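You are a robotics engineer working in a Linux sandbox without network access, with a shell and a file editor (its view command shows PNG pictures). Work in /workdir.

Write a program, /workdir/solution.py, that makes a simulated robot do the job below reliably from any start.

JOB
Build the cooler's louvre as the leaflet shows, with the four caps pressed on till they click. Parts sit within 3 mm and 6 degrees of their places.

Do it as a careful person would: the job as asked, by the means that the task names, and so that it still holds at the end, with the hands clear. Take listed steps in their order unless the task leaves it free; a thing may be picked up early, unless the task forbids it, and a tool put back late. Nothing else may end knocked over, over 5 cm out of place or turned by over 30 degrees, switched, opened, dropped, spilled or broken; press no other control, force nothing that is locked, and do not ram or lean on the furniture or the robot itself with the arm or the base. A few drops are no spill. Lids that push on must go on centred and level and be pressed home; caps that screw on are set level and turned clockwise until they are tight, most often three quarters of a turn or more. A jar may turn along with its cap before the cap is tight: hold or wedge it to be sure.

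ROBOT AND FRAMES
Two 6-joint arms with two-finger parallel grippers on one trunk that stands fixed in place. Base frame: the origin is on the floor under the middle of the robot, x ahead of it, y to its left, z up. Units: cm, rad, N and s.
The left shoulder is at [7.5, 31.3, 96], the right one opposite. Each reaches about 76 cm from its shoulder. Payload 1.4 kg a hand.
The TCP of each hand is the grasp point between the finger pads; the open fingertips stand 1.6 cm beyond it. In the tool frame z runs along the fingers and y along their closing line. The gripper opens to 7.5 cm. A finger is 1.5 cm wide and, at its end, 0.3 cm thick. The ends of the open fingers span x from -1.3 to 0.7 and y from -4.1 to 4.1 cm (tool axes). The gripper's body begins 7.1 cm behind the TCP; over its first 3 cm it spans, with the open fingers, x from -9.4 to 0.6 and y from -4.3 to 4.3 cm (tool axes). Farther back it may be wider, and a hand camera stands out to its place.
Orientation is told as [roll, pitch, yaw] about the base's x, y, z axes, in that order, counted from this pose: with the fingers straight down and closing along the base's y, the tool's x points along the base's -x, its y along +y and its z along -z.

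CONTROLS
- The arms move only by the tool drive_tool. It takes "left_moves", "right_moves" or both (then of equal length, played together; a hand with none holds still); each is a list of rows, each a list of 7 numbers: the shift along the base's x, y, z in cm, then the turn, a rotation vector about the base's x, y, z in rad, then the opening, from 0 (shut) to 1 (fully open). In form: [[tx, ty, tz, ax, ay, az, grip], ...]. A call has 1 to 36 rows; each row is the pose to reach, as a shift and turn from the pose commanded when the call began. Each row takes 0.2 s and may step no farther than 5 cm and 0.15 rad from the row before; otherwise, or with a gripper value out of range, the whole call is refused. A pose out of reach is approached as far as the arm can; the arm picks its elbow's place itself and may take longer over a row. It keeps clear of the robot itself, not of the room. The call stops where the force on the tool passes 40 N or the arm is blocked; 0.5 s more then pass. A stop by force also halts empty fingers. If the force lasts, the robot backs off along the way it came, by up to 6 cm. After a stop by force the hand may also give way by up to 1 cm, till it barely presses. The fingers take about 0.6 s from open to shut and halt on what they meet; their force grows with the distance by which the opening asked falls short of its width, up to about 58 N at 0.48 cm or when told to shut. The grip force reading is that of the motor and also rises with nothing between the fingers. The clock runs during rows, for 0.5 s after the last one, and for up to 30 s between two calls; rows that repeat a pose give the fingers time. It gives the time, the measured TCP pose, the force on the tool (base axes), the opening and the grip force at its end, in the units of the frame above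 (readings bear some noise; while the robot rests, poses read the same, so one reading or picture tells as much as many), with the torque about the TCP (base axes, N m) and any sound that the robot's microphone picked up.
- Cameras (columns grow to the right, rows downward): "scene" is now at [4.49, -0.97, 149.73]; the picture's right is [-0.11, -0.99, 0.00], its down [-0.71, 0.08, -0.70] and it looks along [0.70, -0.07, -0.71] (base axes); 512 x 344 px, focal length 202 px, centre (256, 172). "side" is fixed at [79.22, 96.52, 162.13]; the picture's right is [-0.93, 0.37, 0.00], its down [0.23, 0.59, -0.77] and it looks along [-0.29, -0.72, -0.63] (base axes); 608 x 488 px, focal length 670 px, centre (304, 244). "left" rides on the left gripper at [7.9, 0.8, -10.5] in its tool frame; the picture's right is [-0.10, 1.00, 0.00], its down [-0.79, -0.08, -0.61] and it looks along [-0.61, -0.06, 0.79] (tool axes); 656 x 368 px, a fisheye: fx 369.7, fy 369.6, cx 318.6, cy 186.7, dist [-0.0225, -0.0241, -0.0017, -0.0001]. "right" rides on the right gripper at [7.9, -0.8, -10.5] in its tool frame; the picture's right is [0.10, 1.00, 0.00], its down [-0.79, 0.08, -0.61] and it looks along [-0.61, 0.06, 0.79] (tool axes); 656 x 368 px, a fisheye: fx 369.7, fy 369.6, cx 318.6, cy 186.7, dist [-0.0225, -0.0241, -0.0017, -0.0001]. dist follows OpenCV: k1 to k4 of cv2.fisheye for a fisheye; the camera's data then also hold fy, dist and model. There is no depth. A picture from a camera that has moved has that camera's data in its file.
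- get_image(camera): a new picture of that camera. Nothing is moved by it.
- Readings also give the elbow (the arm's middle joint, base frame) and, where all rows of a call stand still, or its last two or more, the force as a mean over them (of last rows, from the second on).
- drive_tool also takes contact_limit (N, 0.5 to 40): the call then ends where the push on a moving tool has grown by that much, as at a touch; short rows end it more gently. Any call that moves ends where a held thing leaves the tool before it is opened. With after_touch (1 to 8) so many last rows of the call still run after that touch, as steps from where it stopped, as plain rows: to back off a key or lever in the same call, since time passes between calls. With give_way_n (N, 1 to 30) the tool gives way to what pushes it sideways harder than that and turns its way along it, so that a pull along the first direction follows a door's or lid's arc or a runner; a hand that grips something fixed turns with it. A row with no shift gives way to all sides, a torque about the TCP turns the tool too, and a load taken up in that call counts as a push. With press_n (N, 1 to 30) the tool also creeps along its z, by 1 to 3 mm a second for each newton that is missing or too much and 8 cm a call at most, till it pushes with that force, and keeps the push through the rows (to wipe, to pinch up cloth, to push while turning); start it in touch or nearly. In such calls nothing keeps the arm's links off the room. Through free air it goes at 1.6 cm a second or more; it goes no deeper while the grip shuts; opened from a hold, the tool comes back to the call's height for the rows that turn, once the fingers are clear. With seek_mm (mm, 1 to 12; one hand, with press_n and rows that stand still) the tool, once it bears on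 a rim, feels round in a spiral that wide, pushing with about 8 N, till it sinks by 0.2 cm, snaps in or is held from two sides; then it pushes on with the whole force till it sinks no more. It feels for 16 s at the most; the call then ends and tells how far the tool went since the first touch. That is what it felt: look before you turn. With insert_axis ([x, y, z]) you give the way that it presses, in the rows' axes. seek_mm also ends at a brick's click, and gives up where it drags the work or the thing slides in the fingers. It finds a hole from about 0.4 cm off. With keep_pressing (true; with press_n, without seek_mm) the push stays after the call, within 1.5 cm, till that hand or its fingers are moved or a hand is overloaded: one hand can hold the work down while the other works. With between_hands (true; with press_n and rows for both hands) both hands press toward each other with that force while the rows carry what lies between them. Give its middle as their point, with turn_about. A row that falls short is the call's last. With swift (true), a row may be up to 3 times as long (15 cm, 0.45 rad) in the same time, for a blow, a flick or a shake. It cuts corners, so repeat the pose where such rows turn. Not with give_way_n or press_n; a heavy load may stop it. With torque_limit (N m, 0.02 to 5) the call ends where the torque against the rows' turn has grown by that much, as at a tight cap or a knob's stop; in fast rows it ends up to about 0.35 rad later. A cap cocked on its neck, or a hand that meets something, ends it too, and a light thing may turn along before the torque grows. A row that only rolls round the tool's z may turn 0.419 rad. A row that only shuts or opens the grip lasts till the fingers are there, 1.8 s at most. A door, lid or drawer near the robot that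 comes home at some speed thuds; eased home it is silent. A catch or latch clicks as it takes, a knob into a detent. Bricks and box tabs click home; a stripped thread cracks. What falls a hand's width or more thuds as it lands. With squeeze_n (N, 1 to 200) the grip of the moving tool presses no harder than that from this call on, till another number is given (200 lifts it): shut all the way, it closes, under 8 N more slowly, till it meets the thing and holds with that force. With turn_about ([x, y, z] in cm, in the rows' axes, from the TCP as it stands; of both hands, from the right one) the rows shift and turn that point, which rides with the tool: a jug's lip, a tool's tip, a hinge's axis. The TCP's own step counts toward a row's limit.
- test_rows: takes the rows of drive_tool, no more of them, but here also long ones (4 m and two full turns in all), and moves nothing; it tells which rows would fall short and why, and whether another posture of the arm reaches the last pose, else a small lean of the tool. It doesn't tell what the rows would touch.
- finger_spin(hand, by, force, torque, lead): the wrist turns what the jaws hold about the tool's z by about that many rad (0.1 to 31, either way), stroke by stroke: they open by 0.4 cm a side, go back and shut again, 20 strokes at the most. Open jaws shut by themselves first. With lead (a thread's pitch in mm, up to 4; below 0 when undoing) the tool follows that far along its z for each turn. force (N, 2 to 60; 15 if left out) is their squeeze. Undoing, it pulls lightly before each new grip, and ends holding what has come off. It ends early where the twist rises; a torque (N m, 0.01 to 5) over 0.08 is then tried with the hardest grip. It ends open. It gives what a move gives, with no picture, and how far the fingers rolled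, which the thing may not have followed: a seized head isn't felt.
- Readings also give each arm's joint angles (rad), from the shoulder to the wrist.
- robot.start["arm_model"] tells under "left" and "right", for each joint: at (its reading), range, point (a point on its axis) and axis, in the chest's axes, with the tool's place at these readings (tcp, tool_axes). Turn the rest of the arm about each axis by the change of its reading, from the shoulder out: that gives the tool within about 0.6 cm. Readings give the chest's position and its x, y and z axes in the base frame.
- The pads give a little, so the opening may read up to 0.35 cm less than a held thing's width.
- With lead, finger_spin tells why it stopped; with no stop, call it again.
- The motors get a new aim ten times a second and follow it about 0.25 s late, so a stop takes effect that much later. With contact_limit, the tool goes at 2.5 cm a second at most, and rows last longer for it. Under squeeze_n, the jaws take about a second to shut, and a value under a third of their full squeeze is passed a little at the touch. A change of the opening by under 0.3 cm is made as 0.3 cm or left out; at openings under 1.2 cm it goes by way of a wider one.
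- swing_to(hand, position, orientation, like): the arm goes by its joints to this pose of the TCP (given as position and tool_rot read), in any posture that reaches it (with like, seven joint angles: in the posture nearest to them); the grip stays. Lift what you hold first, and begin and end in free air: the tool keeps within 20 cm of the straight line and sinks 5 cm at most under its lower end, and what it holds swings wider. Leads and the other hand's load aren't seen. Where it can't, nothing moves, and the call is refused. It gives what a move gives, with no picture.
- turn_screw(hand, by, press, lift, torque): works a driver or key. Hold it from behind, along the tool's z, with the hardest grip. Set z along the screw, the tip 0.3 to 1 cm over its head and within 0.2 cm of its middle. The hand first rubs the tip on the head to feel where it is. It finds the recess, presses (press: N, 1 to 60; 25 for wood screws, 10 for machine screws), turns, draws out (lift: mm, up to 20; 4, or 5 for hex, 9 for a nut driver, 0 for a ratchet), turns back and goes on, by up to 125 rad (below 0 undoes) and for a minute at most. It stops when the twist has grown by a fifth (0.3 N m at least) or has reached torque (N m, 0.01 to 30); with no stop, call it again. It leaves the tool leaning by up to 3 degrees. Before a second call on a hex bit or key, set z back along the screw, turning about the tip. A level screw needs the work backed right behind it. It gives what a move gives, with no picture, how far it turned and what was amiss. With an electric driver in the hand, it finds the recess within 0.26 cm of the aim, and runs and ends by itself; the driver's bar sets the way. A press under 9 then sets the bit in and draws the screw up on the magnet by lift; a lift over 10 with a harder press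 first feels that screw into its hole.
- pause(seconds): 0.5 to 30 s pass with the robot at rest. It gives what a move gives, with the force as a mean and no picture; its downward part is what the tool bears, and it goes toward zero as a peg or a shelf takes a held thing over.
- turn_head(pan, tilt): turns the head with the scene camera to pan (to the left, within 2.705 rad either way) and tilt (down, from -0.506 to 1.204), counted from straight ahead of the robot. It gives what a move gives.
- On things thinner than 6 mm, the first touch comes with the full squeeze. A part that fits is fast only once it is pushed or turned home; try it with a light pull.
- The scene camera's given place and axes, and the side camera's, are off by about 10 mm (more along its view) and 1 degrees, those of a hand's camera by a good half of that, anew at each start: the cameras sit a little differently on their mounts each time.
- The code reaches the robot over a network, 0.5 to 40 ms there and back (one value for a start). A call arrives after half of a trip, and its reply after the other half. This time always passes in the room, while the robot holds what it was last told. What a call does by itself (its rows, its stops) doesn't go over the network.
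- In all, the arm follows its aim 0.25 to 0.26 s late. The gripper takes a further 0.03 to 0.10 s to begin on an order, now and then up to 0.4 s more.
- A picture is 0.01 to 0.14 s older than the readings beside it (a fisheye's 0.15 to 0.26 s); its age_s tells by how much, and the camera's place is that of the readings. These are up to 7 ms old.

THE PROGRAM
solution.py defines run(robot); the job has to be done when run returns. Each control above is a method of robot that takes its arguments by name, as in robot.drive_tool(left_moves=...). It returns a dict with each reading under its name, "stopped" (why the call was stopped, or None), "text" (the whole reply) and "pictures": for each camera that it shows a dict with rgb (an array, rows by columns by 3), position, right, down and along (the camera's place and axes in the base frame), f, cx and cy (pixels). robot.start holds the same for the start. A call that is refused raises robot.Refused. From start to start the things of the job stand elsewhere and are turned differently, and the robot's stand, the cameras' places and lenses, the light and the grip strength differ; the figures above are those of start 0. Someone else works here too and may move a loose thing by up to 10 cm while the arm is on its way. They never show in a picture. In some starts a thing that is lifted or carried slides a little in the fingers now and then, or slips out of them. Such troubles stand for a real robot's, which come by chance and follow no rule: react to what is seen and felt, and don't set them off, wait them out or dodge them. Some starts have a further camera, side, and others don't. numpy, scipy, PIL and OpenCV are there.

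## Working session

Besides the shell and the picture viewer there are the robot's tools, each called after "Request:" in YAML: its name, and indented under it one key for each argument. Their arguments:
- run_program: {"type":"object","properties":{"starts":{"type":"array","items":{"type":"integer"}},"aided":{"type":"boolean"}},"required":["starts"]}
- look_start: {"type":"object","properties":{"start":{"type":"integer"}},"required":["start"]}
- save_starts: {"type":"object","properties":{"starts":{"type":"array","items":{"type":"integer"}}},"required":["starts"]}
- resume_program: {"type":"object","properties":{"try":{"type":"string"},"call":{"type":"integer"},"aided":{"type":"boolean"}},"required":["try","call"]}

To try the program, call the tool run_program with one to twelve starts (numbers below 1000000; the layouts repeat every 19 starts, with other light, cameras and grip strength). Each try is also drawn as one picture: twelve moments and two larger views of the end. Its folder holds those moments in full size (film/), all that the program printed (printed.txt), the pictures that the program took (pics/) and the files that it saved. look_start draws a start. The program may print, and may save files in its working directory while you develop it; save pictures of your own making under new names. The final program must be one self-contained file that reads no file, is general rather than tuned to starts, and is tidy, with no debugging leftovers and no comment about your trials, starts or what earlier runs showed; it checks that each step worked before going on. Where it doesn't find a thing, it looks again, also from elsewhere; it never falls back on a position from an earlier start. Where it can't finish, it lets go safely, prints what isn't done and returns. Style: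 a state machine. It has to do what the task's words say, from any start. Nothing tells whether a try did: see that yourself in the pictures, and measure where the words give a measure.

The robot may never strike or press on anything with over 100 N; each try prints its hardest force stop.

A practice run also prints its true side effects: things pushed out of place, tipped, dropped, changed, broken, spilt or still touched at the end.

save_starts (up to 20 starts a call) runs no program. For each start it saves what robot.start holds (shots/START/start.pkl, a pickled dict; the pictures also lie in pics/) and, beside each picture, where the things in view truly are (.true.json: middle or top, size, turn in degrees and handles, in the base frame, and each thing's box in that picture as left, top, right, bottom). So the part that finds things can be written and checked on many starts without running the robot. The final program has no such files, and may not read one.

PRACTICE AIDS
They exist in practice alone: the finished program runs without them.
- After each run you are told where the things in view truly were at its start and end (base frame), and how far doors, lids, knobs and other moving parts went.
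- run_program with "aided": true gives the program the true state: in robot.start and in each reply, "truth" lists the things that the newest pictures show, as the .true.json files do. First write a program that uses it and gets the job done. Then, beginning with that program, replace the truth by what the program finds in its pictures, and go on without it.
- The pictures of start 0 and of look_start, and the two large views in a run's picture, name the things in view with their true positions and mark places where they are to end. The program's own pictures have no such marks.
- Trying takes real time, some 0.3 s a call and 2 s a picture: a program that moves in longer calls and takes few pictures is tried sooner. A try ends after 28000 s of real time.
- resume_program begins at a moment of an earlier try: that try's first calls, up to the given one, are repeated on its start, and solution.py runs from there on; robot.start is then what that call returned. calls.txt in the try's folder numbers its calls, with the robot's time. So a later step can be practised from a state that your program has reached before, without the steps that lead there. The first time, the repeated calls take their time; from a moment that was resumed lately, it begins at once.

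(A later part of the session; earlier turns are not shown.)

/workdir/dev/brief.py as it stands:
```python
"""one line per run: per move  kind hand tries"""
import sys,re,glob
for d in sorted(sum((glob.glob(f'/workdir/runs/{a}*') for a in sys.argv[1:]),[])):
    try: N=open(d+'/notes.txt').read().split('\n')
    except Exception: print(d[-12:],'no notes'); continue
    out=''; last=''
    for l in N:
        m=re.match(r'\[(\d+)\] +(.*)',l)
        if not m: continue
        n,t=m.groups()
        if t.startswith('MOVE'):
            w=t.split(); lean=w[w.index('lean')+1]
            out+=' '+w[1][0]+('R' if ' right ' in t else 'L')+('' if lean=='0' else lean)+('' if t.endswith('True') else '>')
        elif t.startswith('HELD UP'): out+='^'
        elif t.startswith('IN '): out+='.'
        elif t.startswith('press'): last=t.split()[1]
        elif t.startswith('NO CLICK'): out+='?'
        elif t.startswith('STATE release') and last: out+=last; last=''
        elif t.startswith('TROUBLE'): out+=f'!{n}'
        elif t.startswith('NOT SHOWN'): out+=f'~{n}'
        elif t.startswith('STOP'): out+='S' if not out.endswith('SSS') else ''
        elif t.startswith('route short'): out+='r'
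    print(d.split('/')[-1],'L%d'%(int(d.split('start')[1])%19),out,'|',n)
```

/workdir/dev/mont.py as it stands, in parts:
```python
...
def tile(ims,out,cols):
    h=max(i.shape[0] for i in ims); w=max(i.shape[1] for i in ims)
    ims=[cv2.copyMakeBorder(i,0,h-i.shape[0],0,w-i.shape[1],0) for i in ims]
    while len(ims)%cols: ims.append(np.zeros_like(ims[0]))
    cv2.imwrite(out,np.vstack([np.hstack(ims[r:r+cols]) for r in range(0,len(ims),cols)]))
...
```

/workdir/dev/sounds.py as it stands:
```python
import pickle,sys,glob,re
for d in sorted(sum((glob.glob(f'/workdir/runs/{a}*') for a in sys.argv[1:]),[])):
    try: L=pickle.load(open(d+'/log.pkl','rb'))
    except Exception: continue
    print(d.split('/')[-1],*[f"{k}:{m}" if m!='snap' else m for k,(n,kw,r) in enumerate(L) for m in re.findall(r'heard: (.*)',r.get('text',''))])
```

Request:
run_program:
  starts: [154,155,176,161,162,163,164,165]

```text
start 154: the program ran to its end; ended at 1262 s after 562 calls; force stops 0; side effects: none; picture: runs/028_start154/film.png
truly, at the start (base frame, cm): vane middle [55.1, 33.2, 75.7], turned -82.0 degrees; vane middle [55.5, 30.4, 75.7], turned -82.0 degrees; vane middle [55.9, 27.7, 75.7], turned -82.0 degrees; vane middle [56.3, 24.9, 75.7], turned -82.0 degrees; vane middle [56.7, 22.1, 75.7], turned -82.0 degrees; vane middle [57.1, 19.3, 75.7], turned -82.0 degrees; vane middle [57.5, 16.6, 75.7], turned -82.0 degrees; vane middle [57.9, 13.8, 75.7], turned -82.0 degrees; link bar middle [44.1, -29.8, 75.5], turned -96.0 degrees; keeper strip middle [54.7, -40.9, 75.1], turned -90.0 degrees; keeper strip middle [60.1, -40.9, 75.1], turned -90.0 degrees; press cap middle [74.1, -23.7, 74.2], turned -151.0 degrees; press cap middle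 [49.4, -31.0, 74.2], turned -56.0 degrees; strip rest middle [57.4, -40.9, 74.0], turned -90.0 degrees; vane stand middle [56.5, 23.5, 74.1], turned -82.0 degrees
truly, at the end (base frame, cm): vane middle [55.7, -15.3, 76.5], turned -95.0 degrees; vane middle [56.0, -12.5, 76.5], turned -95.0 degrees; vane middle [56.2, -9.7, 76.5], turned -95.0 degrees; vane middle [56.4, -6.9, 76.5], turned -94.0 degrees; vane middle [56.6, -4.1, 76.5], turned -95.0 degrees; vane middle [56.9, -1.4, 76.5], turned -95.0 degrees; vane middle [57.1, 1.5, 76.5], turned -94.0 degrees; vane middle [57.3, 4.3, 76.5], turned -94.0 degrees; link bar middle [56.6, -5.5, 77.9], turned -95.0 degrees; keeper strip middle [49.1, -5.0, 78.5], turned 85.0 degrees; keeper strip middle [64.0, -6.1, 78.5], turned -95.0 degrees; press cap middle [50.1, 7.3, 79.8], turned -99.0 degrees; press cap middle [48.1, -17.0, 79.8], turned -67.0 degrees; press cap middle [63.0, -18.3, 79.8], turned -50.0 degrees; press cap middle [65.0, 6.0, 79.8], turned 65.0 degrees; strip rest middle [57.4, -40.9, 74.0], turned -90.0 degrees
The louvre is built.

start 155: the program ran to its end; ended at 1624 s after 683 calls; force stops 0; side effects: none; picture: runs/028_start155/film.png
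truly, at the start (base frame, cm): vane middle [58.4, 26.7, 76.4], turned -127.0 degrees; vane middle [56.8, 24.4, 76.4], turned -127.0 degrees; vane middle [55.1, 22.2, 76.4], turned -127.0 degrees; vane middle [53.4, 19.9, 76.4], turned -127.0 degrees; vane middle [51.8, 17.7, 76.4], turned -127.0 degrees; vane middle [50.1, 15.4, 76.4], turned -127.0 degrees; vane middle [48.4, 13.2, 76.4], turned -127.0 degrees; vane middle [46.8, 10.9, 76.4], turned -127.0 degrees; link bar middle [40.6, -56.8, 76.2], turned 70.0 degrees; keeper strip middle [51.1, -47.7, 75.8], turned -104.0 degrees; keeper strip middle [56.3, -49.0, 75.8], turned -104.0 degrees; press cap middle [45.7, -36.4, 74.9], turned -20.0 degrees; press cap middle [40.4, -13.2, 74.9], turned 58.0 degrees; press cap middle [36.2, -43.5, 74.9], turned -163.0 degrees; press cap middle [64.0, -39.2, 74.9], turned 88.0 degrees; strip rest middle [53.7, -48.4, 74.7], turned -104.0 degrees
truly, at the end (base frame, cm): vane middle [56.1, -6.7, 77.1], turned -97.0 degrees; vane middle [55.7, -9.5, 77.1], turned -97.0 degrees; vane middle [55.4, -12.2, 77.1], turned -97.0 degrees; vane middle [55.0, -15.0, 77.1], turned -97.0 degrees; vane middle [54.7, -17.8, 77.1], turned -97.0 degrees; vane middle [54.4, -20.6, 77.1], turned -97.0 degrees; vane middle [54.1, -23.4, 77.1], turned -97.0 degrees; vane middle [53.7, -26.2, 77.1], turned -97.0 degrees; link bar middle [54.9, -16.4, 78.5], turned 83.0 degrees; keeper strip middle [47.5, -15.6, 79.2], turned 83.0 degrees; keeper strip middle [62.4, -17.4, 79.2], turned -97.0 degrees; press cap middle [61.0, -29.4, 80.5], turned -22.0 degrees; press cap middle [46.1, -27.7, 80.5], turned 21.0 degrees; press cap middle [49.0, -3.4, 80.5], turned -98.0 degrees; press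 cap middle [63.8, -5.2, 80.5], turned 111.0 degrees; strip rest middle [53.7, -48.4, 74.7], turned -104.0 degrees
A step failed: the cap does not show under the hand.
A step failed: the cap is not where it was.
The louvre is built.

start 176: the program ran to its end; ended at 1227 s after 511 calls; force stops 0; side effects: none; picture: runs/028_start176/film.png
truly, at the start (base frame, cm): vane middle [27.6, 31.3, 75.4], turned -47.0 degrees; vane middle [29.6, 29.2, 75.4], turned -47.0 degrees; vane middle [31.5, 27.2, 75.4], turned -47.0 degrees; vane middle [33.4, 25.2, 75.4], turned -47.0 degrees; vane middle [35.3, 23.1, 75.4], turned -47.0 degrees; vane middle [37.3, 21.1, 75.4], turned -47.0 degrees; vane middle [39.2, 19.1, 75.4], turned -47.0 degrees; vane middle [41.1, 17.0, 75.4], turned -47.0 degrees; link bar middle [58.7, -40.0, 75.2], turned -47.0 degrees; keeper strip middle [64.9, -30.7, 74.8], turned -47.0 degrees; keeper strip middle [68.8, -27.0, 74.8], turned -47.0 degrees; press cap middle [60.2, -47.8, 73.9], turned 130.0 degrees; press cap middle [53.2, -40.5, 73.9], turned 78.0 degrees; press cap middle [39.9, -27.1, 73.9], turned -2.0 degrees; vane stand middle [34.4, 24.1, 73.8], turned -47.0 degrees; louvre leaflet middle [64.7, 22.9, 86.4], turned -48.0 degrees
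truly, at the end (base frame, cm): vane middle [39.7, 1.2, 76.2], turned -51.0 degrees; vane middle [41.4, -0.9, 76.2], turned -51.0 degrees; vane middle [43.2, -3.1, 76.2], turned -51.0 degrees; vane middle [45.0, -5.2, 76.2], turned -51.0 degrees; vane middle [46.7, -7.4, 76.2], turned -51.0 degrees; vane middle [48.5, -9.6, 76.2], turned -51.0 degrees; vane middle [50.3, -11.8, 76.2], turned -51.0 degrees; vane middle [52.1, -14.0, 76.2], turned -51.0 degrees; link bar middle [45.9, -6.3, 77.6], turned -51.0 degrees; keeper strip middle [51.7, -1.7, 78.2], turned -51.0 degrees; keeper strip middle [40.1, -11.0, 78.2], turned -51.0 degrees; press cap middle [59.5, -11.0, 79.5], turned 178.0 degrees; press cap middle [47.8, -20.5, 79.5], turned -98.0 degrees; press cap middle [32.4, -1.6, 79.5], turned 131.0 degrees; press cap middle [44.1, 7.9, 79.5], turned 35.0 degrees; vane stand middle [35.0, 23.4, 73.8], turned -46.0 degrees
A step failed: the cap does not show under the hand.
A step failed: the cap is not where it was.
The louvre is built.

start 161: the program ran to its end; ended at 1021 s after 462 calls; force stops 0; side effects: none; picture: runs/028_start161/film.png
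truly, at the start (base frame, cm): vane middle [51.7, 50.6, 75.8], turned -89.0 degrees; vane middle [51.7, 47.8, 75.8], turned -89.0 degrees; vane middle [51.7, 45.0, 75.8], turned -89.0 degrees; vane middle [51.8, 42.2, 75.8], turned -89.0 degrees; vane middle [51.8, 39.4, 75.8], turned -89.0 degrees; vane middle [51.9, 36.6, 75.8], turned -89.0 degrees; vane middle [51.9, 33.8, 75.8], turned -89.0 degrees; vane middle [51.9, 31.0, 75.8], turned -89.0 degrees; link bar middle [40.3, -22.4, 75.6], turned -76.0 degrees; keeper strip middle [50.9, -27.3, 75.2], turned -86.0 degrees; keeper strip middle [56.3, -26.9, 75.2], turned -86.0 degrees; press cap middle [42.0, 6.9, 74.3], turned 93.0 degrees; press cap middle [66.0, -38.3, 74.3], turned -68.0 degrees; press cap middle [65.5, -23.7, 74.3], turned -140.0 degrees; press cap middle [40.2, -37.7, 74.3], turned -91.0 degrees; strip rest middle [53.6, -27.1, 74.1], turned -86.0 degrees
truly, at the end (base frame, cm): vane middle [53.6, 15.7, 76.5], turned -92.0 degrees; vane middle [53.5, 12.9, 76.5], turned -92.0 degrees; vane middle [53.4, 10.1, 76.5], turned -92.0 degrees; vane middle [53.3, 7.3, 76.5], turned -92.0 degrees; vane middle [53.2, 4.6, 76.5], turned -92.0 degrees; vane middle [53.1, 1.8, 76.5], turned -92.0 degrees; vane middle [52.8, -3.9, 76.5], turned -92.0 degrees; vane middle [53.0, -1.1, 76.5], turned -92.0 degrees; link bar middle [53.3, 6.0, 77.9], turned -92.0 degrees; keeper strip middle [45.7, 6.3, 78.6], turned 88.0 degrees; keeper strip middle [60.7, 5.7, 78.6], turned -92.0 degrees; press cap middle [61.3, 17.9, 79.9], turned 92.0 degrees; press cap middle [45.3, -5.9, 79.9], turned -31.0 degrees; press cap middle [46.3, 18.5, 79.9], turned -88.0 degrees; press cap middle [60.3, -6.5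, 79.9], turned -57.0 degrees; vane stand middle [51.8, 40.3, 74.2], turned -89.0 degrees
The louvre is built.

start 162: the program ran to its end; ended at 1175 s after 547 calls; force stops 0; side effects: none; picture: runs/028_start162/film.png
truly, at the start (base frame, cm): vane middle [48.6, 33.1, 76.7], turned -66.0 degrees; vane middle [49.7, 30.5, 76.7], turned -66.0 degrees; vane middle [50.8, 28.0, 76.7], turned -66.0 degrees; vane middle [52.0, 25.4, 76.7], turned -66.0 degrees; vane middle [53.1, 22.8, 76.7], turned -66.0 degrees; vane middle [54.2, 20.3, 76.7], turned -66.0 degrees; vane middle [55.3, 17.7, 76.7], turned -66.0 degrees; vane middle [56.5, 15.1, 76.7], turned -66.0 degrees; link bar middle [44.5, -33.0, 76.5], turned -82.0 degrees; keeper strip middle [62.9, -40.1, 76.1], turned -99.0 degrees; keeper strip middle [68.2, -40.9, 76.1], turned -99.0 degrees; press cap middle [74.2, -4.2, 75.2], turned 94.0 degrees; press cap middle [39.4, -28.1, 75.2], turned 94.0 degrees; press cap middle [56.3, -36.6, 75.2], turned 146.0 degrees; press cap middle [45.2, -51.0, 75.2], turned -179.0 degrees; vane stand middle [52.5, 24.1, 75.1], turned -66.0 degrees
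truly, at the end (base frame, cm): vane middle [58.0, -8.7, 77.5], turned -92.0 degrees; vane middle [58.1, -5.9, 77.5], turned -92.0 degrees; vane middle [58.2, -3.1, 77.5], turned -92.0 degrees; vane middle [58.3, -0.3, 77.5], turned -92.0 degrees; vane middle [58.4, 2.5, 77.5], turned -92.0 degrees; vane middle [57.9, -11.5, 77.5], turned -92.0 degrees; vane middle [57.8, -14.3, 77.5], turned -92.0 degrees; vane middle [57.7, -17.1, 77.5], turned -92.0 degrees; link bar middle [58.1, -7.2, 78.9], turned -92.0 degrees; keeper strip middle [50.5, -7.1, 79.5], turned -92.0 degrees; keeper strip middle [65.4, -7.6, 79.5], turned -92.0 degrees; press cap middle [65.9, 4.7, 80.8], turned 152.0 degrees; press cap middle [50.1, -19.2, 80.8], turned 97.0 degrees; press cap middle [50.9, 5.2, 80.8], turned -171.0 degrees; press cap middle [65.1, -19.7, 80.8], turned -146.0 degrees; vane stand middle [52.2, 24.6, 75.1], turned -66.0 degrees
The louvre is built.

start 163: the program ran to its end; ended at 1509 s after 665 calls; force stops 0; side effects: none; picture: runs/028_start163/film.png
truly, at the start (base frame, cm): vane middle [50.5, 43.1, 76.0], turned -84.0 degrees; vane middle [50.8, 40.3, 76.0], turned -84.0 degrees; vane middle [51.1, 37.6, 76.0], turned -84.0 degrees; vane middle [51.4, 34.8, 76.0], turned -84.0 degrees; vane middle [51.7, 32.0, 76.0], turned -84.0 degrees; vane middle [52.0, 29.2, 76.0], turned -84.0 degrees; vane middle [52.3, 26.4, 76.0], turned -84.0 degrees; vane middle [52.6, 23.6, 76.0], turned -84.0 degrees; link bar middle [46.2, -25.8, 75.8], turned 99.0 degrees; keeper strip middle [56.2, -34.1, 75.4], turned -85.0 degrees; keeper strip middle [61.6, -33.6, 75.4], turned -85.0 degrees; press cap middle [42.7, 3.4, 74.5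], turned 2.0 degrees; press cap middle [62.5, -15.7, 74.5], turned -48.0 degrees; press cap middle [69.8, -31.1, 74.5], turned -112.0 degrees; press cap middle [72.4, -5.1, 74.5], turned -78.0 degrees; strip rest middle [58.9, -33.9, 74.3], turned -85.0 degrees
truly, at the end (base frame, cm): vane middle [55.6, 5.9, 76.8], turned -84.0 degrees; vane middle [56.1, 0.3, 76.8], turned -84.0 degrees; vane middle [56.6, -5.2, 76.8], turned -84.0 degrees; vane middle [56.9, -8.0, 76.8], turned -84.0 degrees; vane middle [56.4, -2.5, 76.8], turned -84.0 degrees; vane middle [55.8, 3.1, 76.8], turned -84.0 degrees; vane middle [55.3, 8.7, 76.8], turned -84.0 degrees; vane middle [55.0, 11.5, 76.8], turned -84.0 degrees; link bar middle [56.0, 1.8, 78.2], turned 96.0 degrees; keeper strip middle [67.1, -27.9, 74.2], turned -75.0 degrees; keeper strip middle [69.4, -32.0, 74.4], turned -75.0 degrees; press cap middle [42.7, 3.4, 74.5], turned 2.0 degrees; press cap middle [65.2, -14.9, 74.5], turned -52.0 degrees; press cap middle [70.5, -31.0, 74.5], turned -109.0 degrees; press cap middle [71.3, -14.0, 74.5], turned -78.0 degrees; vane stand middle [51.7, 32.5, 74.4], turned -83.0 degrees
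A step failed: the keeper strip slipped out of the fingers.
A step failed: the fingers missed the keeper strip.
A step failed: the keeper strip is not where it was.
A step failed: the fingers missed the keeper strip.
A step failed: the fingers can't get at the keeper strip.
A step failed: the fingers can't get at the keeper strip.
No keeper strip that a hand can bring to its seat was found.
Not done: 2 x keeper strip, 4 x cap

start 164: the program ran to its end; ended at 285 s after 124 calls; force stops 0; side effects: none; picture: runs/028_start164/film.png
truly, at the start (base frame, cm): vane middle [55.5, 42.6, 76.7], turned -93.0 degrees; vane middle [55.4, 39.8, 76.7], turned -93.0 degrees; vane middle [55.2, 37.0, 76.7], turned -93.0 degrees; vane middle [55.1, 34.2, 76.7], turned -93.0 degrees; vane middle [54.9, 31.4, 76.7], turned -93.0 degrees; vane middle [54.8, 28.6, 76.7], turned -93.0 degrees; vane middle [54.6, 25.8, 76.7], turned -93.0 degrees; vane middle [54.5, 23.0, 76.7], turned -93.0 degrees; link bar middle [40.3, -37.8, 76.5], turned -94.0 degrees; keeper strip middle [46.8, -37.3, 76.1], turned -105.0 degrees; keeper strip middle [52.1, -38.7, 76.1], turned -105.0 degrees; press cap middle [68.5, -20.0, 75.2], turned -128.0 degrees; press cap middle [47.9, -20.3, 75.2], turned 39.0 degrees; press cap middle [65.3, -15.0, 75.2], turned -144.0 degrees; press cap middle [60.3, -51.7, 75.2], turned 154.0 degrees; strip rest middle [49.4, -38.0, 75.0], turned -105.0 degrees
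truly, at the end (base frame, cm): vane middle [55.5, 42.5, 76.7], turned -93.0 degrees; vane middle [55.4, 39.7, 76.7], turned -93.0 degrees; vane middle [55.2, 36.9, 76.7], turned -93.0 degrees; vane middle [55.1, 34.1, 76.7], turned -93.0 degrees; vane middle [53.9, -8.7, 77.5], turned -94.0 degrees; vane middle [53.8, -11.5, 77.5], turned -94.0 degrees; vane middle [54.1, -5.9, 77.5], turned -94.0 degrees; vane middle [54.5, 22.9, 76.7], turned -93.0 degrees; link bar middle [40.3, -37.8, 76.5], turned -94.0 degrees; keeper strip middle [46.8, -37.3, 76.1], turned -105.0 degrees; keeper strip middle [52.1, -38.7, 76.1], turned -105.0 degrees; press cap middle [68.5, -20.0, 75.2], turned -128.0 degrees; press cap middle [47.9, -20.3, 75.2], turned 39.0 degrees; press cap middle [38.8, -5.2, 75.2], turned -99.0 degrees; press cap middle [60.3, -51.7, 75.2], turned 154.0 degrees; strip rest middle [49.4, -38.0, 75.0], turned -105.0 degrees
A step failed: the vane does not sit in its seat.
No vane that a hand can bring to its seat was found.
Not done: 6 x vane, 1 x link bar, 2 x keeper strip, 4 x cap

start 165: the program ran to its end; ended at 1247 s after 572 calls; force stops 0; side effects: none; picture: runs/028_start165/film.png
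truly, at the start (base frame, cm): vane middle [55.4, 45.0, 76.3], turned -85.0 degrees; vane middle [55.6, 42.2, 76.3], turned -85.0 degrees; vane middle [55.9, 39.5, 76.3], turned -85.0 degrees; vane middle [56.2, 36.7, 76.3], turned -85.0 degrees; vane middle [56.4, 33.9, 76.3], turned -85.0 degrees; vane middle [56.7, 31.1, 76.3], turned -85.0 degrees; vane middle [57.0, 28.3, 76.3], turned -85.0 degrees; vane middle [57.2, 25.5, 76.3], turned -85.0 degrees; link bar middle [43.2, -38.6, 76.1], turned -78.0 degrees; keeper strip middle [52.2, -27.0, 75.7], turned -93.0 degrees; keeper strip middle [57.5, -27.3, 75.7], turned -93.0 degrees; press cap middle [38.6, -0.1, 74.8], turned -5.0 degrees; press cap middle [71.2, 3.5, 74.8], turned 32.0 degrees; press cap middle [38.9, -8.3, 74.8], turned 101.0 degrees; press cap middle [60.9, -42.6, 74.8], turned -101.0 degrees; strip rest middle [54.8, -27.1, 74.6], turned -93.0 degrees
truly, at the end (base frame, cm): vane middle [54.9, 8.9, 77.0], turned -88.0 degrees; vane middle [55.0, 6.1, 77.0], turned -88.0 degrees; vane middle [55.2, 0.5, 77.0], turned -88.0 degrees; vane middle [55.4, -5.1, 77.0], turned -88.0 degrees; vane middle [55.3, -2.3, 77.0], turned -88.0 degrees; vane middle [55.1, 3.3, 77.0], turned -88.0 degrees; vane middle [54.8, 11.8, 77.0], turned -88.0 degrees; vane middle [54.7, 14.5, 77.0], turned -88.0 degrees; link bar middle [55.0, 4.8, 78.4], turned -88.0 degrees; keeper strip middle [62.6, 5.0, 79.1], turned -88.0 degrees; keeper strip middle [47.6, 4.6, 79.1], turned -88.0 degrees; press cap middle [47.1, 16.7, 80.4], turned 21.0 degrees; press cap middle [63.0, -7.2, 80.4], turned -22.0 degrees; press cap middle [62.1, 17.2, 80.4], turned 144.0 degrees; press cap middle [48.0, -7.7, 80.4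], turned -63.0 degrees; vane stand middle [56.3, 34.6, 74.7], turned -83.0 degrees
The louvre is built.
```

```bash
cd /workdir/dev && python3 brief.py 028; python3 sounds.py 028; tail -42 ../runs/028_start164/notes.txt | cut -c1-230
```

```text
028_start154 L2  cR>. cR>. vL. vR. vL. vL. vL. vL. vL. vL. vL. lR. kR-35. kR. cL.25 cL.20S cR^20 cR.15 | 562
028_start155 L3  vL. vR. vL. vR. vL. vR. vL. vR. vL. vL. vL. vL. lR. kR-35. kR. cR.20 cR!540 cR!546 cR.20 cR.20 cR.20 | 683
028_start161 L9  vL. vL. vL. vL. vL. vL. vL. vL. lR. kR-35. kR^. cL.20 cR.15 cR.20 cR.20 | 462
028_start162 L10  kR-35>. cR>. vR. vR. vR. vL. vL. vL. vL. vL. lR. kR-35. kR-35. cL.20 cR.15 cR.20 cR.25 | 547
028_start163 L11  kR>. vL. vR. vL. vL. vL. vL. vL. vL^. vL. lR. kR35S!433 kR35!497 kR35!504 kR35!578 kR35!607 kR35>!633 | 665
028_start164 L12  cR>. vL. vL. vL.!121 | 124
028_start165 L13  kR>. cL>. vL. vL. vL. vL^. vL. vL. vL. vL. lR. kR-35. kR. cL.15 cL.20 cR.20 cR.15S | 572
028_start176 L5  vR. vR. vR. vR. vR. vL. vL. vL. lR. kR35^. cR>. kR35. cR.25 cR.20 cR!426 cR!433 cR.15 cR.20 | 511
028_start154 snap snap snap snap
028_start155 snap snap snap snap
028_start161 snap snap snap snap
028_start162 snap snap snap snap
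028_start163
028_start164
028_start165 snap snap snap snap
028_start176 snap snap snap snap
[86]   look l:F0.75/700 L0.34/140 t0.83/120 r:F0.71/700 L0.62/140 t0.90/213 c0.98 x [ 0.01  0.03  0.03 -0.   -0.03  0.01 -0.   -0.02  0.03]
[86] line vane [-0.04 -0.06 -0.07 -0.   -0.01  0.  ] [-0.6  0.7  0.3]
[87] lower 1.68 [ 0.03 -0.05  1.63 -0.   -0.01  0.  ] [-0.3 -0.9  0.9]
[88] lower 0.73 [ 0.04 -0.04  0.69 -0.   -0.01  0.  ] [ 0.6 -1.2  0. ]
[89] lower 0.00 [ 0.06 -0.03  0.12 -0.   -0.01  0.  ] [ 1.  -0.2  0.6]
[91]   look l:F0.65/700 L0.31/140 t0.86/61 r:F0.74/700 L0.65/140 t0.65/70 c0.67 x [-0.06  0.01  0.01 -0.08 -0.01 -0.16 -0.02  0.08 -0.08]
[91] IN [ 0.06  0.13  0.07  0.01 -0.03  0.01] [ 1.  -0.2  0.6]
[91] STATE release
[95]   look l:F0.75/700 L0.58/140 t0.85/293 r:F0.76/700 L0.70/140 t0.71/257 c0.80 x [ 0.13  0.1   0.12  0.05  0.02  0.08  0.08 -0.02  0.1 ]
[95] LEFT vane [ 0.3   0.01  0.1   0.01 -0.08  0.  ]
[95] STATE choose
[95] MOVE vane left 0.84 lean 0 tilt 30.00 [55.27 27.64] [56.34 -4.14] True
[95] STATE take
[97]   look l:F0.77/601 L0.91/15 t0.92/279 c1.00 x [-0.08 -0.11 -0.14  0.14 -0.04 -0.04]
[97] take left vane [-0.2  -0.07 -2.72 -0.    0.01  0.  ]
[98] home 1 [0.05 0.02 0.03]
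[99]   look l:F0.76/469 L0.00/0 t0.80/224 c0.90 x [-0.04  0.01  0.07 -0.09  0.1  -0.06]
[99] take left vane [-0.04  0.06 -0.01  0.   -0.01 -0.  ]
[100] down [-0.01 -0.05  0.11  0.01 -0.   -0.  ] [ 1.1 -0.6  0.2]
[101] shut 0.23 28.40 [-0.01  0.    0.21  0.   -0.   -0.01]
[102] STATE carry
[106]   look l:F0.77/700 L0.79/280 t0.87/96 r:F0.73/700 L0.71/280 t0.90/225 c0.97 x [ 0.05 -0.02 -0.09 -0.05  0.04  0.08  0.01  0.05  0.04]
[106] STATE set_in
[107] home 1 [0.04 0.03 0.05]
[109]   look l:F0.79/700 L0.63/280 t0.85/96 r:F0.71/700 L0.70/280 t0.92/224 c0.96 x [-0.03  0.02  0.04  0.    0.06 -0.01  0.   -0.03  0.03]
[109] line vane [-0.04 -0.03  0.04 -0.   -0.   -0.  ] [-0.3 -0.6 -0.2]
[110] lower 1.79 [-0.01 -0.12  1.61 -0.01 -0.   -0.  ] [-0.1  0.2  1. ]
[111] lower 0.84 [ 0.06 -0.    0.93 -0.   -0.   -0.  ] [-0.5 -0.8 -0.4]
[112] lower 0.00 [ 0.02 -0.    0.02 -0.   -0.    0.  ] [-1.1  0.4 -0.3]
[114]   look l:F0.74/700 L0.45/280 t0.84/64 r:F0.74/697 L0.67/280 t0.77/99 c0.54 x [-0.05  0.01 -0.   -0.02  0.02  0.01  0.   -0.01 -0.02]
[114] IN [ 0.03  0.05  0.03  0.01 -0.01  0.  ] [-1.1  0.4 -0.3]
[114] STATE release
[118]   look l:F0.72/700 L0.67/280 t0.83/309 r:F0.76/700 L0.76/280 t0.63/87 c0.84 x [ 0.07  0.03  0.09  0.05 -0.03 -0.04  0.07 -0.04  0.34]
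[118] LEFT vane [ 0.33 -0.11  0.35 -0.03 -0.1  -0.  ]
[121]   look l:F0.75/700 L0.56/280 t0.49/355 r:F0.75/700 L0.78/280 t0.86/245 c0.56 x [ 0.1   0.25 -0.13 -0.08 -0.08 -0.12  0.23 -0.01 -0.14]
[121] LEFT vane [ 0.29 -0.11  0.22 -0.02 -0.    0.  ]
[121] TROUBLE the vane does not sit in its seat
[121] STATE back_off
[122] STATE choose
[122] STATE finish
[124] STATE report
[124] cpu 91.29
```

```bash
cd /workdir/dev && grep -n "MOVE\|TROUBLE\|STOP\|STROKE\|found\|shut" ../runs/028_start163/notes.txt | grep -v "vane\|shut 0.2" | cut -c1-200
```

```text
12:[18] found [8, 2, 1, 4] [ 60.21 -15.97]q0.95/263 c0.96 [ 66.58 -31.88]q0.96/247 c0.89 [70.53 -6.06]q0.94/254 c0.92 [41.43  4.11]q0.89/254 c0.94
14:[18] MOVE keeper strip right 7.22 lean 0 tilt -0.00 [ 52.61 -34.11] [ 52.61 -34.11] False
22:[25] shut 1.32 30.10 [-0.07 -0.03 -0.    0.    0.   -0.01]
24:[26] STROKE inf [70.53 -6.06] 6.07 -102.59 9.00 60.00
315:[377] MOVE link bar right 1.56 lean 0 tilt 35.00 [ 43.22 -25.2 ] [54.61  1.67] True
326:[386] shut 1.90 30.40 [-0.08 -0.   -0.02  0.01  0.   -0.  ]
347:[424] MOVE keeper strip right 5.50 lean 35 tilt -8.18 [ 52.59 -34.13] [62.1   1.98] True
355:[431] shut 1.61 30.30 [-0.21  0.02 -0.14  0.    0.01 -0.  ]
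357:[433] STOP right stopped in row 5 (right hand): the held thing left the tool; the commanded pose is now the measured one time_s: 913.2
362:[433] TROUBLE the keeper strip slipped out of the fingers
372:[452] found [8, 1, 1, 4] [ 60.21 -15.97]q0.95/263 c0.96 [ 66.58 -31.88]q0.96/247 c0.89 [ 68.69 -14.77]q0.94/254 c0.92 [41.43  4.11]q0.89/254 c0.94
379:[465] found [8, 1, 1, 4] [ 60.21 -15.97]q0.95/263 c0.96 [ 66.58 -31.88]q0.96/247 c0.89 [ 68.69 -14.77]q0.94/254 c0.92 [41.43  4.11]q0.89/254 c0.94
386:[483] found [8, 1, 1, 4] [ 60.21 -15.97]q0.95/263 c0.96 [ 66.58 -31.88]q0.96/247 c0.89 [ 68.69 -14.77]q0.94/254 c0.92 [41.43  4.11]q0.89/254 c0.94
388:[483] MOVE keeper strip right 5.51 lean 35 tilt -8.18 [ 58.08 -33.84] [62.1   1.98] True
402:[495] shut 0.94 29.20 [-0.56  0.1  -0.46  0.01  0.02 -0.  ]
403:[497] TROUBLE the fingers missed the keeper strip
406:[498] MOVE keeper strip right 6.66 lean 35 tilt -8.18 [ 58.59 -33.42] [62.1   1.98] True
410:[504] TROUBLE the keeper strip is not where it was
426:[523] found [8, 1, 1, 4] [ 60.21 -15.97]q0.95/263 c0.96 [ 66.58 -31.88]q0.96/247 c0.89 [ 68.69 -14.77]q0.94/254 c0.92 [41.43  4.11]q0.89/254 c0.94
433:[536] found [8, 1, 1, 4] [ 60.21 -15.97]q0.95/263 c0.96 [ 66.58 -31.88]q0.96/247 c0.89 [ 68.69 -14.77]q0.94/254 c0.92 [41.43  4.11]q0.89/254 c0.94
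440:[554] found [8, 1, 1, 4] [ 60.21 -15.97]q0.95/263 c0.96 [ 66.58 -31.88]q0.96/247 c0.89 [ 68.69 -14.77]q0.94/254 c0.92 [41.43  4.11]q0.89/254 c0.94
442:[554] MOVE keeper strip right 5.62 lean 35 tilt -0.00 [ 57.25 -30.  ] [62.1   1.98] True
464:[576] shut 0.00 8.90 [-0.46  0.14 -0.27  0.01  0.01 -0.  ]
465:[578] TROUBLE the fingers missed the keeper strip
468:[579] MOVE keeper strip right 6.34 lean 35 tilt -8.18 [ 57.76 -30.09] [62.1   1.98] True
495:[607] TROUBLE the fingers can't get at the keeper strip
498:[608] MOVE keeper strip right 14.83 lean 35 tilt 8.18 [ 61.04 -28.95] [ 52.64 -34.08] False
525:[633] TROUBLE the fingers can't get at the keeper strip
535:[652] found [8, 1, 1, 4] [ 60.21 -15.97]q0.95/263 c0.96 [ 66.58 -31.88]q0.96/247 c0.89 [ 68.69 -14.77]q0.94/254 c0.92 [41.43  4.11]q0.89/254 c0.94
545:[665] found [8, 2, 1, 4] [ 60.21 -15.97]q0.95/263 c0.96 [ 66.58 -31.88]q0.96/247 c0.89 [ 68.69 -14.77]q0.94/254 c0.92 [41.43  4.11]q0.89/254 c0.94
```

```bash
cd /workdir/dev && cat zoom.py; for r in 027 028; do grep -h "LEFT vane" ../runs/${r}_*/notes.txt | sed 's/.*LEFT vane \[//; s/\]//' | python3 -c "
import sys,numpy as np
a=np.loadtxt(sys.stdin); np.set_printoptions(precision=2,suppress=True); print(len(a),a.mean(0),a.std(0),np.abs(a).max(0))"; done; sed -n 347,366p ../runs/028_start163/notes.txt | cut -c1-200;  sed -n 388,412p ../runs/028_start163/notes.txt | cut -c1-200
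```

```text
from off import *
def zoom(seen,pts,half=22,s=7):
    ims=[]
    for v in seen.views:
        for P in pts:
            c=v.picture.project(apply(inv(seen.tool(v)@v.hand.mount),P))
            if not v.picture.inside(c,0): continue
            x0,y0=np.round(c).astype(int)-half
            raw=cv2.copyMakeBorder((255*(v.picture.rgb[...,::-1]/255)**.7).astype(np.uint8),99,99,99,99,0)[y0+99:y0+99+2*half,x0+99:x0+99+2*half]
            a=cv2.resize(raw,None,fx=s,fy=s,interpolation=cv2.INTER_CUBIC); b=a.copy()
            for x in seen.fit.sights:
                if x.used and x.picture is v.picture:
                    for u in x.pixels(x.outline(seen.fit.sights,5000)[0]):
                        i,j=np.round((u-[x0,y0]+.5)*s-.5).astype(int)
                        if 0<=i<len(a) and 0<=j<len(a): b[j:j+2,i:i+2]=(0,255,0) if x.key[1] is seen.world.frame else (0,0,255)
            ims.append(np.vstack([a[::-1,::-1],b[::-1,::-1]]))
    return ims
if __name__=='__main__':
    ims=[]
    for n in sys.argv[2:]:
        W,V,loose=snapshot(sys.argv[1],int(n)); t=list(loose)[0]; seen=Observation(W,V,loose); T=seen.pose(t)
        print(n,step_of(inv(W.frame.T)@T))
        pts={STRIP:[(-12.2,0,0),(12.2,0,0)],VANE:[(0,-6.6,1),(0,6.6,1)],LINK_BAR:[(-9.8,0,0),(9.8,0,0)],CAP:[(0,0,0)]}[t.kind]
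        ims+=zoom(seen,apply(T,pts))
    tile(ims,'/tmp/m.png',4)
67 [ 0.07  0.02 -0.01 -0.   -0.02  0.  ] [0.12 0.07 0.05 0.01 0.04 0.  ] [0.41 0.14 0.16 0.03 0.12 0.01]
67 [ 0.16 -0.   -0.   -0.   -0.05  0.  ] [0.18 0.06 0.08 0.01 0.06 0.  ] [0.56 0.2  0.35 0.03 0.18 0.01]
[424] MOVE keeper strip right 5.50 lean 35 tilt -8.18 [ 52.59 -34.13] [62.1   1.98] True
[424] STATE take
[426]   look r:F0.00/0 L0.00/0 t0.97/374 c1.00 x [ 0.1   0.25 -0.27  0.09 -0.06 -0.03]
[426] take right keeper strip [ 1.13 -0.06 -3.1  -0.01  0.02  0.  ]
[428] home 2 [0.07 0.03 0.05]
[429]   look r:F0.00/0 L0.00/0 t0.96/422 c1.00 x [ 0.03  0.05 -0.16 -0.    0.1  -0.01]
[429] take right keeper strip [ 0.08  0.03 -0.22  0.01 -0.01 -0.  ]
[430] down [-0.05  0.09 -0.29  0.    0.   -0.  ] [-2.3 -0.1  3. ]
[431] shut 1.61 30.30 [-0.21  0.02 -0.14  0.    0.01 -0.  ]
[432] STATE carry
[433] STOP right stopped in row 5 (right hand): the held thing left the tool; the commanded pose is now the measured one time_s: 913.2
left_position: [37.96, 20.07, 97.65]
left_tool_rot: [-0.319, -0.616, -0.412]
left_wrist_force: [-0.5, -0.9, -0.6]
left_torque: [0.04, 0.
[433] TROUBLE the keeper strip slipped out of the fingers
[433] STATE back_off
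[434] STATE choose
[434] STATE search
[452]   try keeper strip [ 79.6  -26.8   73.84] 1.00 [ 80.09 -27.07  73.8 ] 0.51 1320 0.53
[483] MOVE keeper strip right 5.51 lean 35 tilt -8.18 [ 58.08 -33.84] [62.1   1.98] True
[483] STATE take
[485]   look r:F0.00/0 L0.00/0 t0.30/296 c1.00 x [-0.04  0.14  0.1  -0.04 -0.31  0.  ]
[486]   look r:F0.00/0 L0.00/0 t0.47/432 c0.85 x [-0.08  0.1  -0.04 -0.25 -0.19 -0.04]
[486] take right keeper strip [ 0.79  0.6  -2.84 -0.05  0.01  0.07]
[488] home 2 [0.05 0.01 0.02]
[489]   look r:F0.00/0 L0.00/0 t0.40/415 c0.82 x [-0.   -0.01  0.02  0.   -0.    0.  ]
[490]   look r:F0.00/0 L0.00/0 t0.50/479 c0.81 x [ 0.03 -0.05 -0.39 -0.12  0.73 -0.13]
[490] take right keeper strip [ 1.04  0.12 -0.46  0.04  0.01  0.03]
[491] home 1 [0.03 0.07 0.05]
[492]   look r:F0.00/0 L0.00/0 t0.20/317 c0.93 x [ 0.    0.18 -0.05 -0.01 -0.21 -0.01]
[493]   look r:F0.00/0 L0.00/0 t0.23/285 c0.94 x [-0.01  0.13 -0.   -0.02 -0.29 -0.03]
[493] take right keeper strip [-0.03 -0.07 -0.05 -0.01 -0.01 -0.  ]
[494] down [-0.15  0.09 -0.31  0.    0.01 -0.01] [-1.8 -0.1  1.7]
[495] shut 0.94 29.20 [-0.56  0.1  -0.46  0.01  0.02 -0.  ]
[497] TROUBLE the fingers missed the keeper strip
[497] STATE back_off
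[498] STATE choose
[498] MOVE keeper strip right 6.66 lean 35 tilt -8.18 [ 58.59 -33.42] [62.1   1.98] True
[498] STATE take
[502]   look r:F0.85/286 L0.67/186 t0.22/700 l:F0.62/173 L0.70/176 t0.27/700 c0.45 x [ 0.06  0.18  0.15  0.49 -0.14 -0.05  0.05  1.04 -0.07]
[504]   look r:F0.85/284 L0.62/181 t0.53/700 l:F0.61/173 L0.72/176 t0.24/384 c0.58 x [-0.06  0.22  0.21  0.51 -0.16  0.    0.12  0.58 -0.4 ]
[504] TROUBLE the keeper strip is not where it was
[504] STATE back_off
[505] STATE choose
```

View /workdir/runs/028_start164/look0121.jpg

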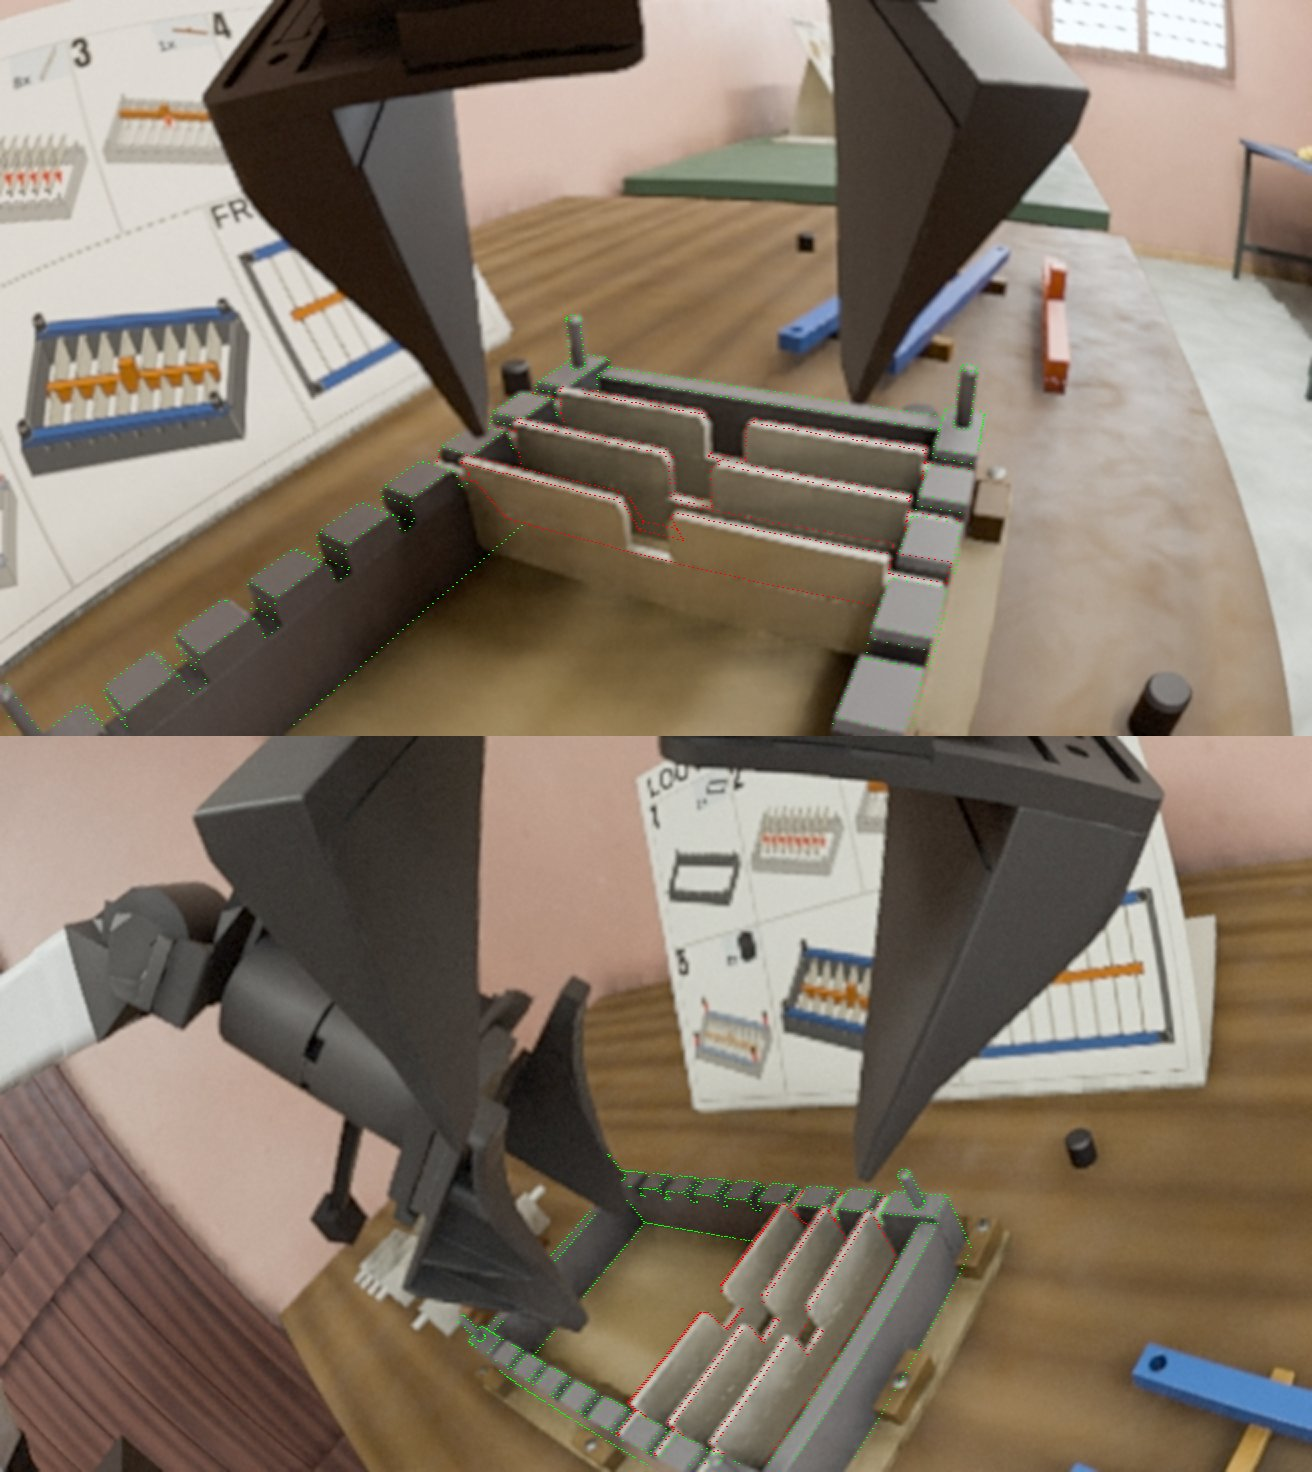

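```bash
cd /workdir/dev && cat mont.py; python3 - <<'E'
import cv2,glob
from mont import tile
d='/workdir/runs/028_start163/'
ims=[cv2.resize(cv2.imread(d+f'look{n:04d}.jpg')[:736],None,fx=.5,fy=.5,interpolation=cv2.INTER_AREA) for n in (429,485,493,502)]
import os
fs=sorted(glob.glob(d+'look05[5-9]*.jpg')); print([os.path.basename(f) for f in fs])
ims+=[cv2.resize(cv2.imread(f)[:736],None,fx=.5,fy=.5,interpolation=cv2.INTER_AREA) for f in (fs[0],fs[-1])]
tile(ims,'/tmp/m.png',2)
E
```

```text
import sys,cv2,numpy as np
def mont(files,out,cols=2,scale=1.0,rot=True,gamma=0.7):
    ims=[]
    for f in files:
        im=cv2.imread(f)
        im=(255*(im/255.)**gamma).astype(np.uint8)
        if rot and im.shape[0]==368: im=im[::-1,::-1].copy()
        im=cv2.resize(im,None,fx=scale,fy=scale,interpolation=cv2.INTER_CUBIC if scale>1 else cv2.INTER_AREA)
        cv2.putText(im,f.split('/')[-1][:-4],(5,15),0,0.5,(0,255,255),1)
        ims.append(im)
    tile(ims,out,cols)
def tile(ims,out,cols):
    h=max(i.shape[0] for i in ims); w=max(i.shape[1] for i in ims)
    ims=[cv2.copyMakeBorder(i,0,h-i.shape[0],0,w-i.shape[1],0) for i in ims]
    while len(ims)%cols: ims.append(np.zeros_like(ims[0]))
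    cv2.imwrite(out,np.vstack([np.hstack(ims[r:r+cols]) for r in range(0,len(ims),cols)]))
if __name__=='__main__':
    mont(sys.argv[3:],'/tmp/m.png',int(sys.argv[1]),float(sys.argv[2]))
['look0556.jpg', 'look0560.jpg', 'look0562.jpg', 'look0568.jpg', 'look0572.jpg', 'look0574.jpg', 'look0583.jpg', 'look0585.jpg', 'look0587.jpg', 'look0589.jpg', 'look0592.jpg', 'look0595.jpg', 'look0599.jpg']
```

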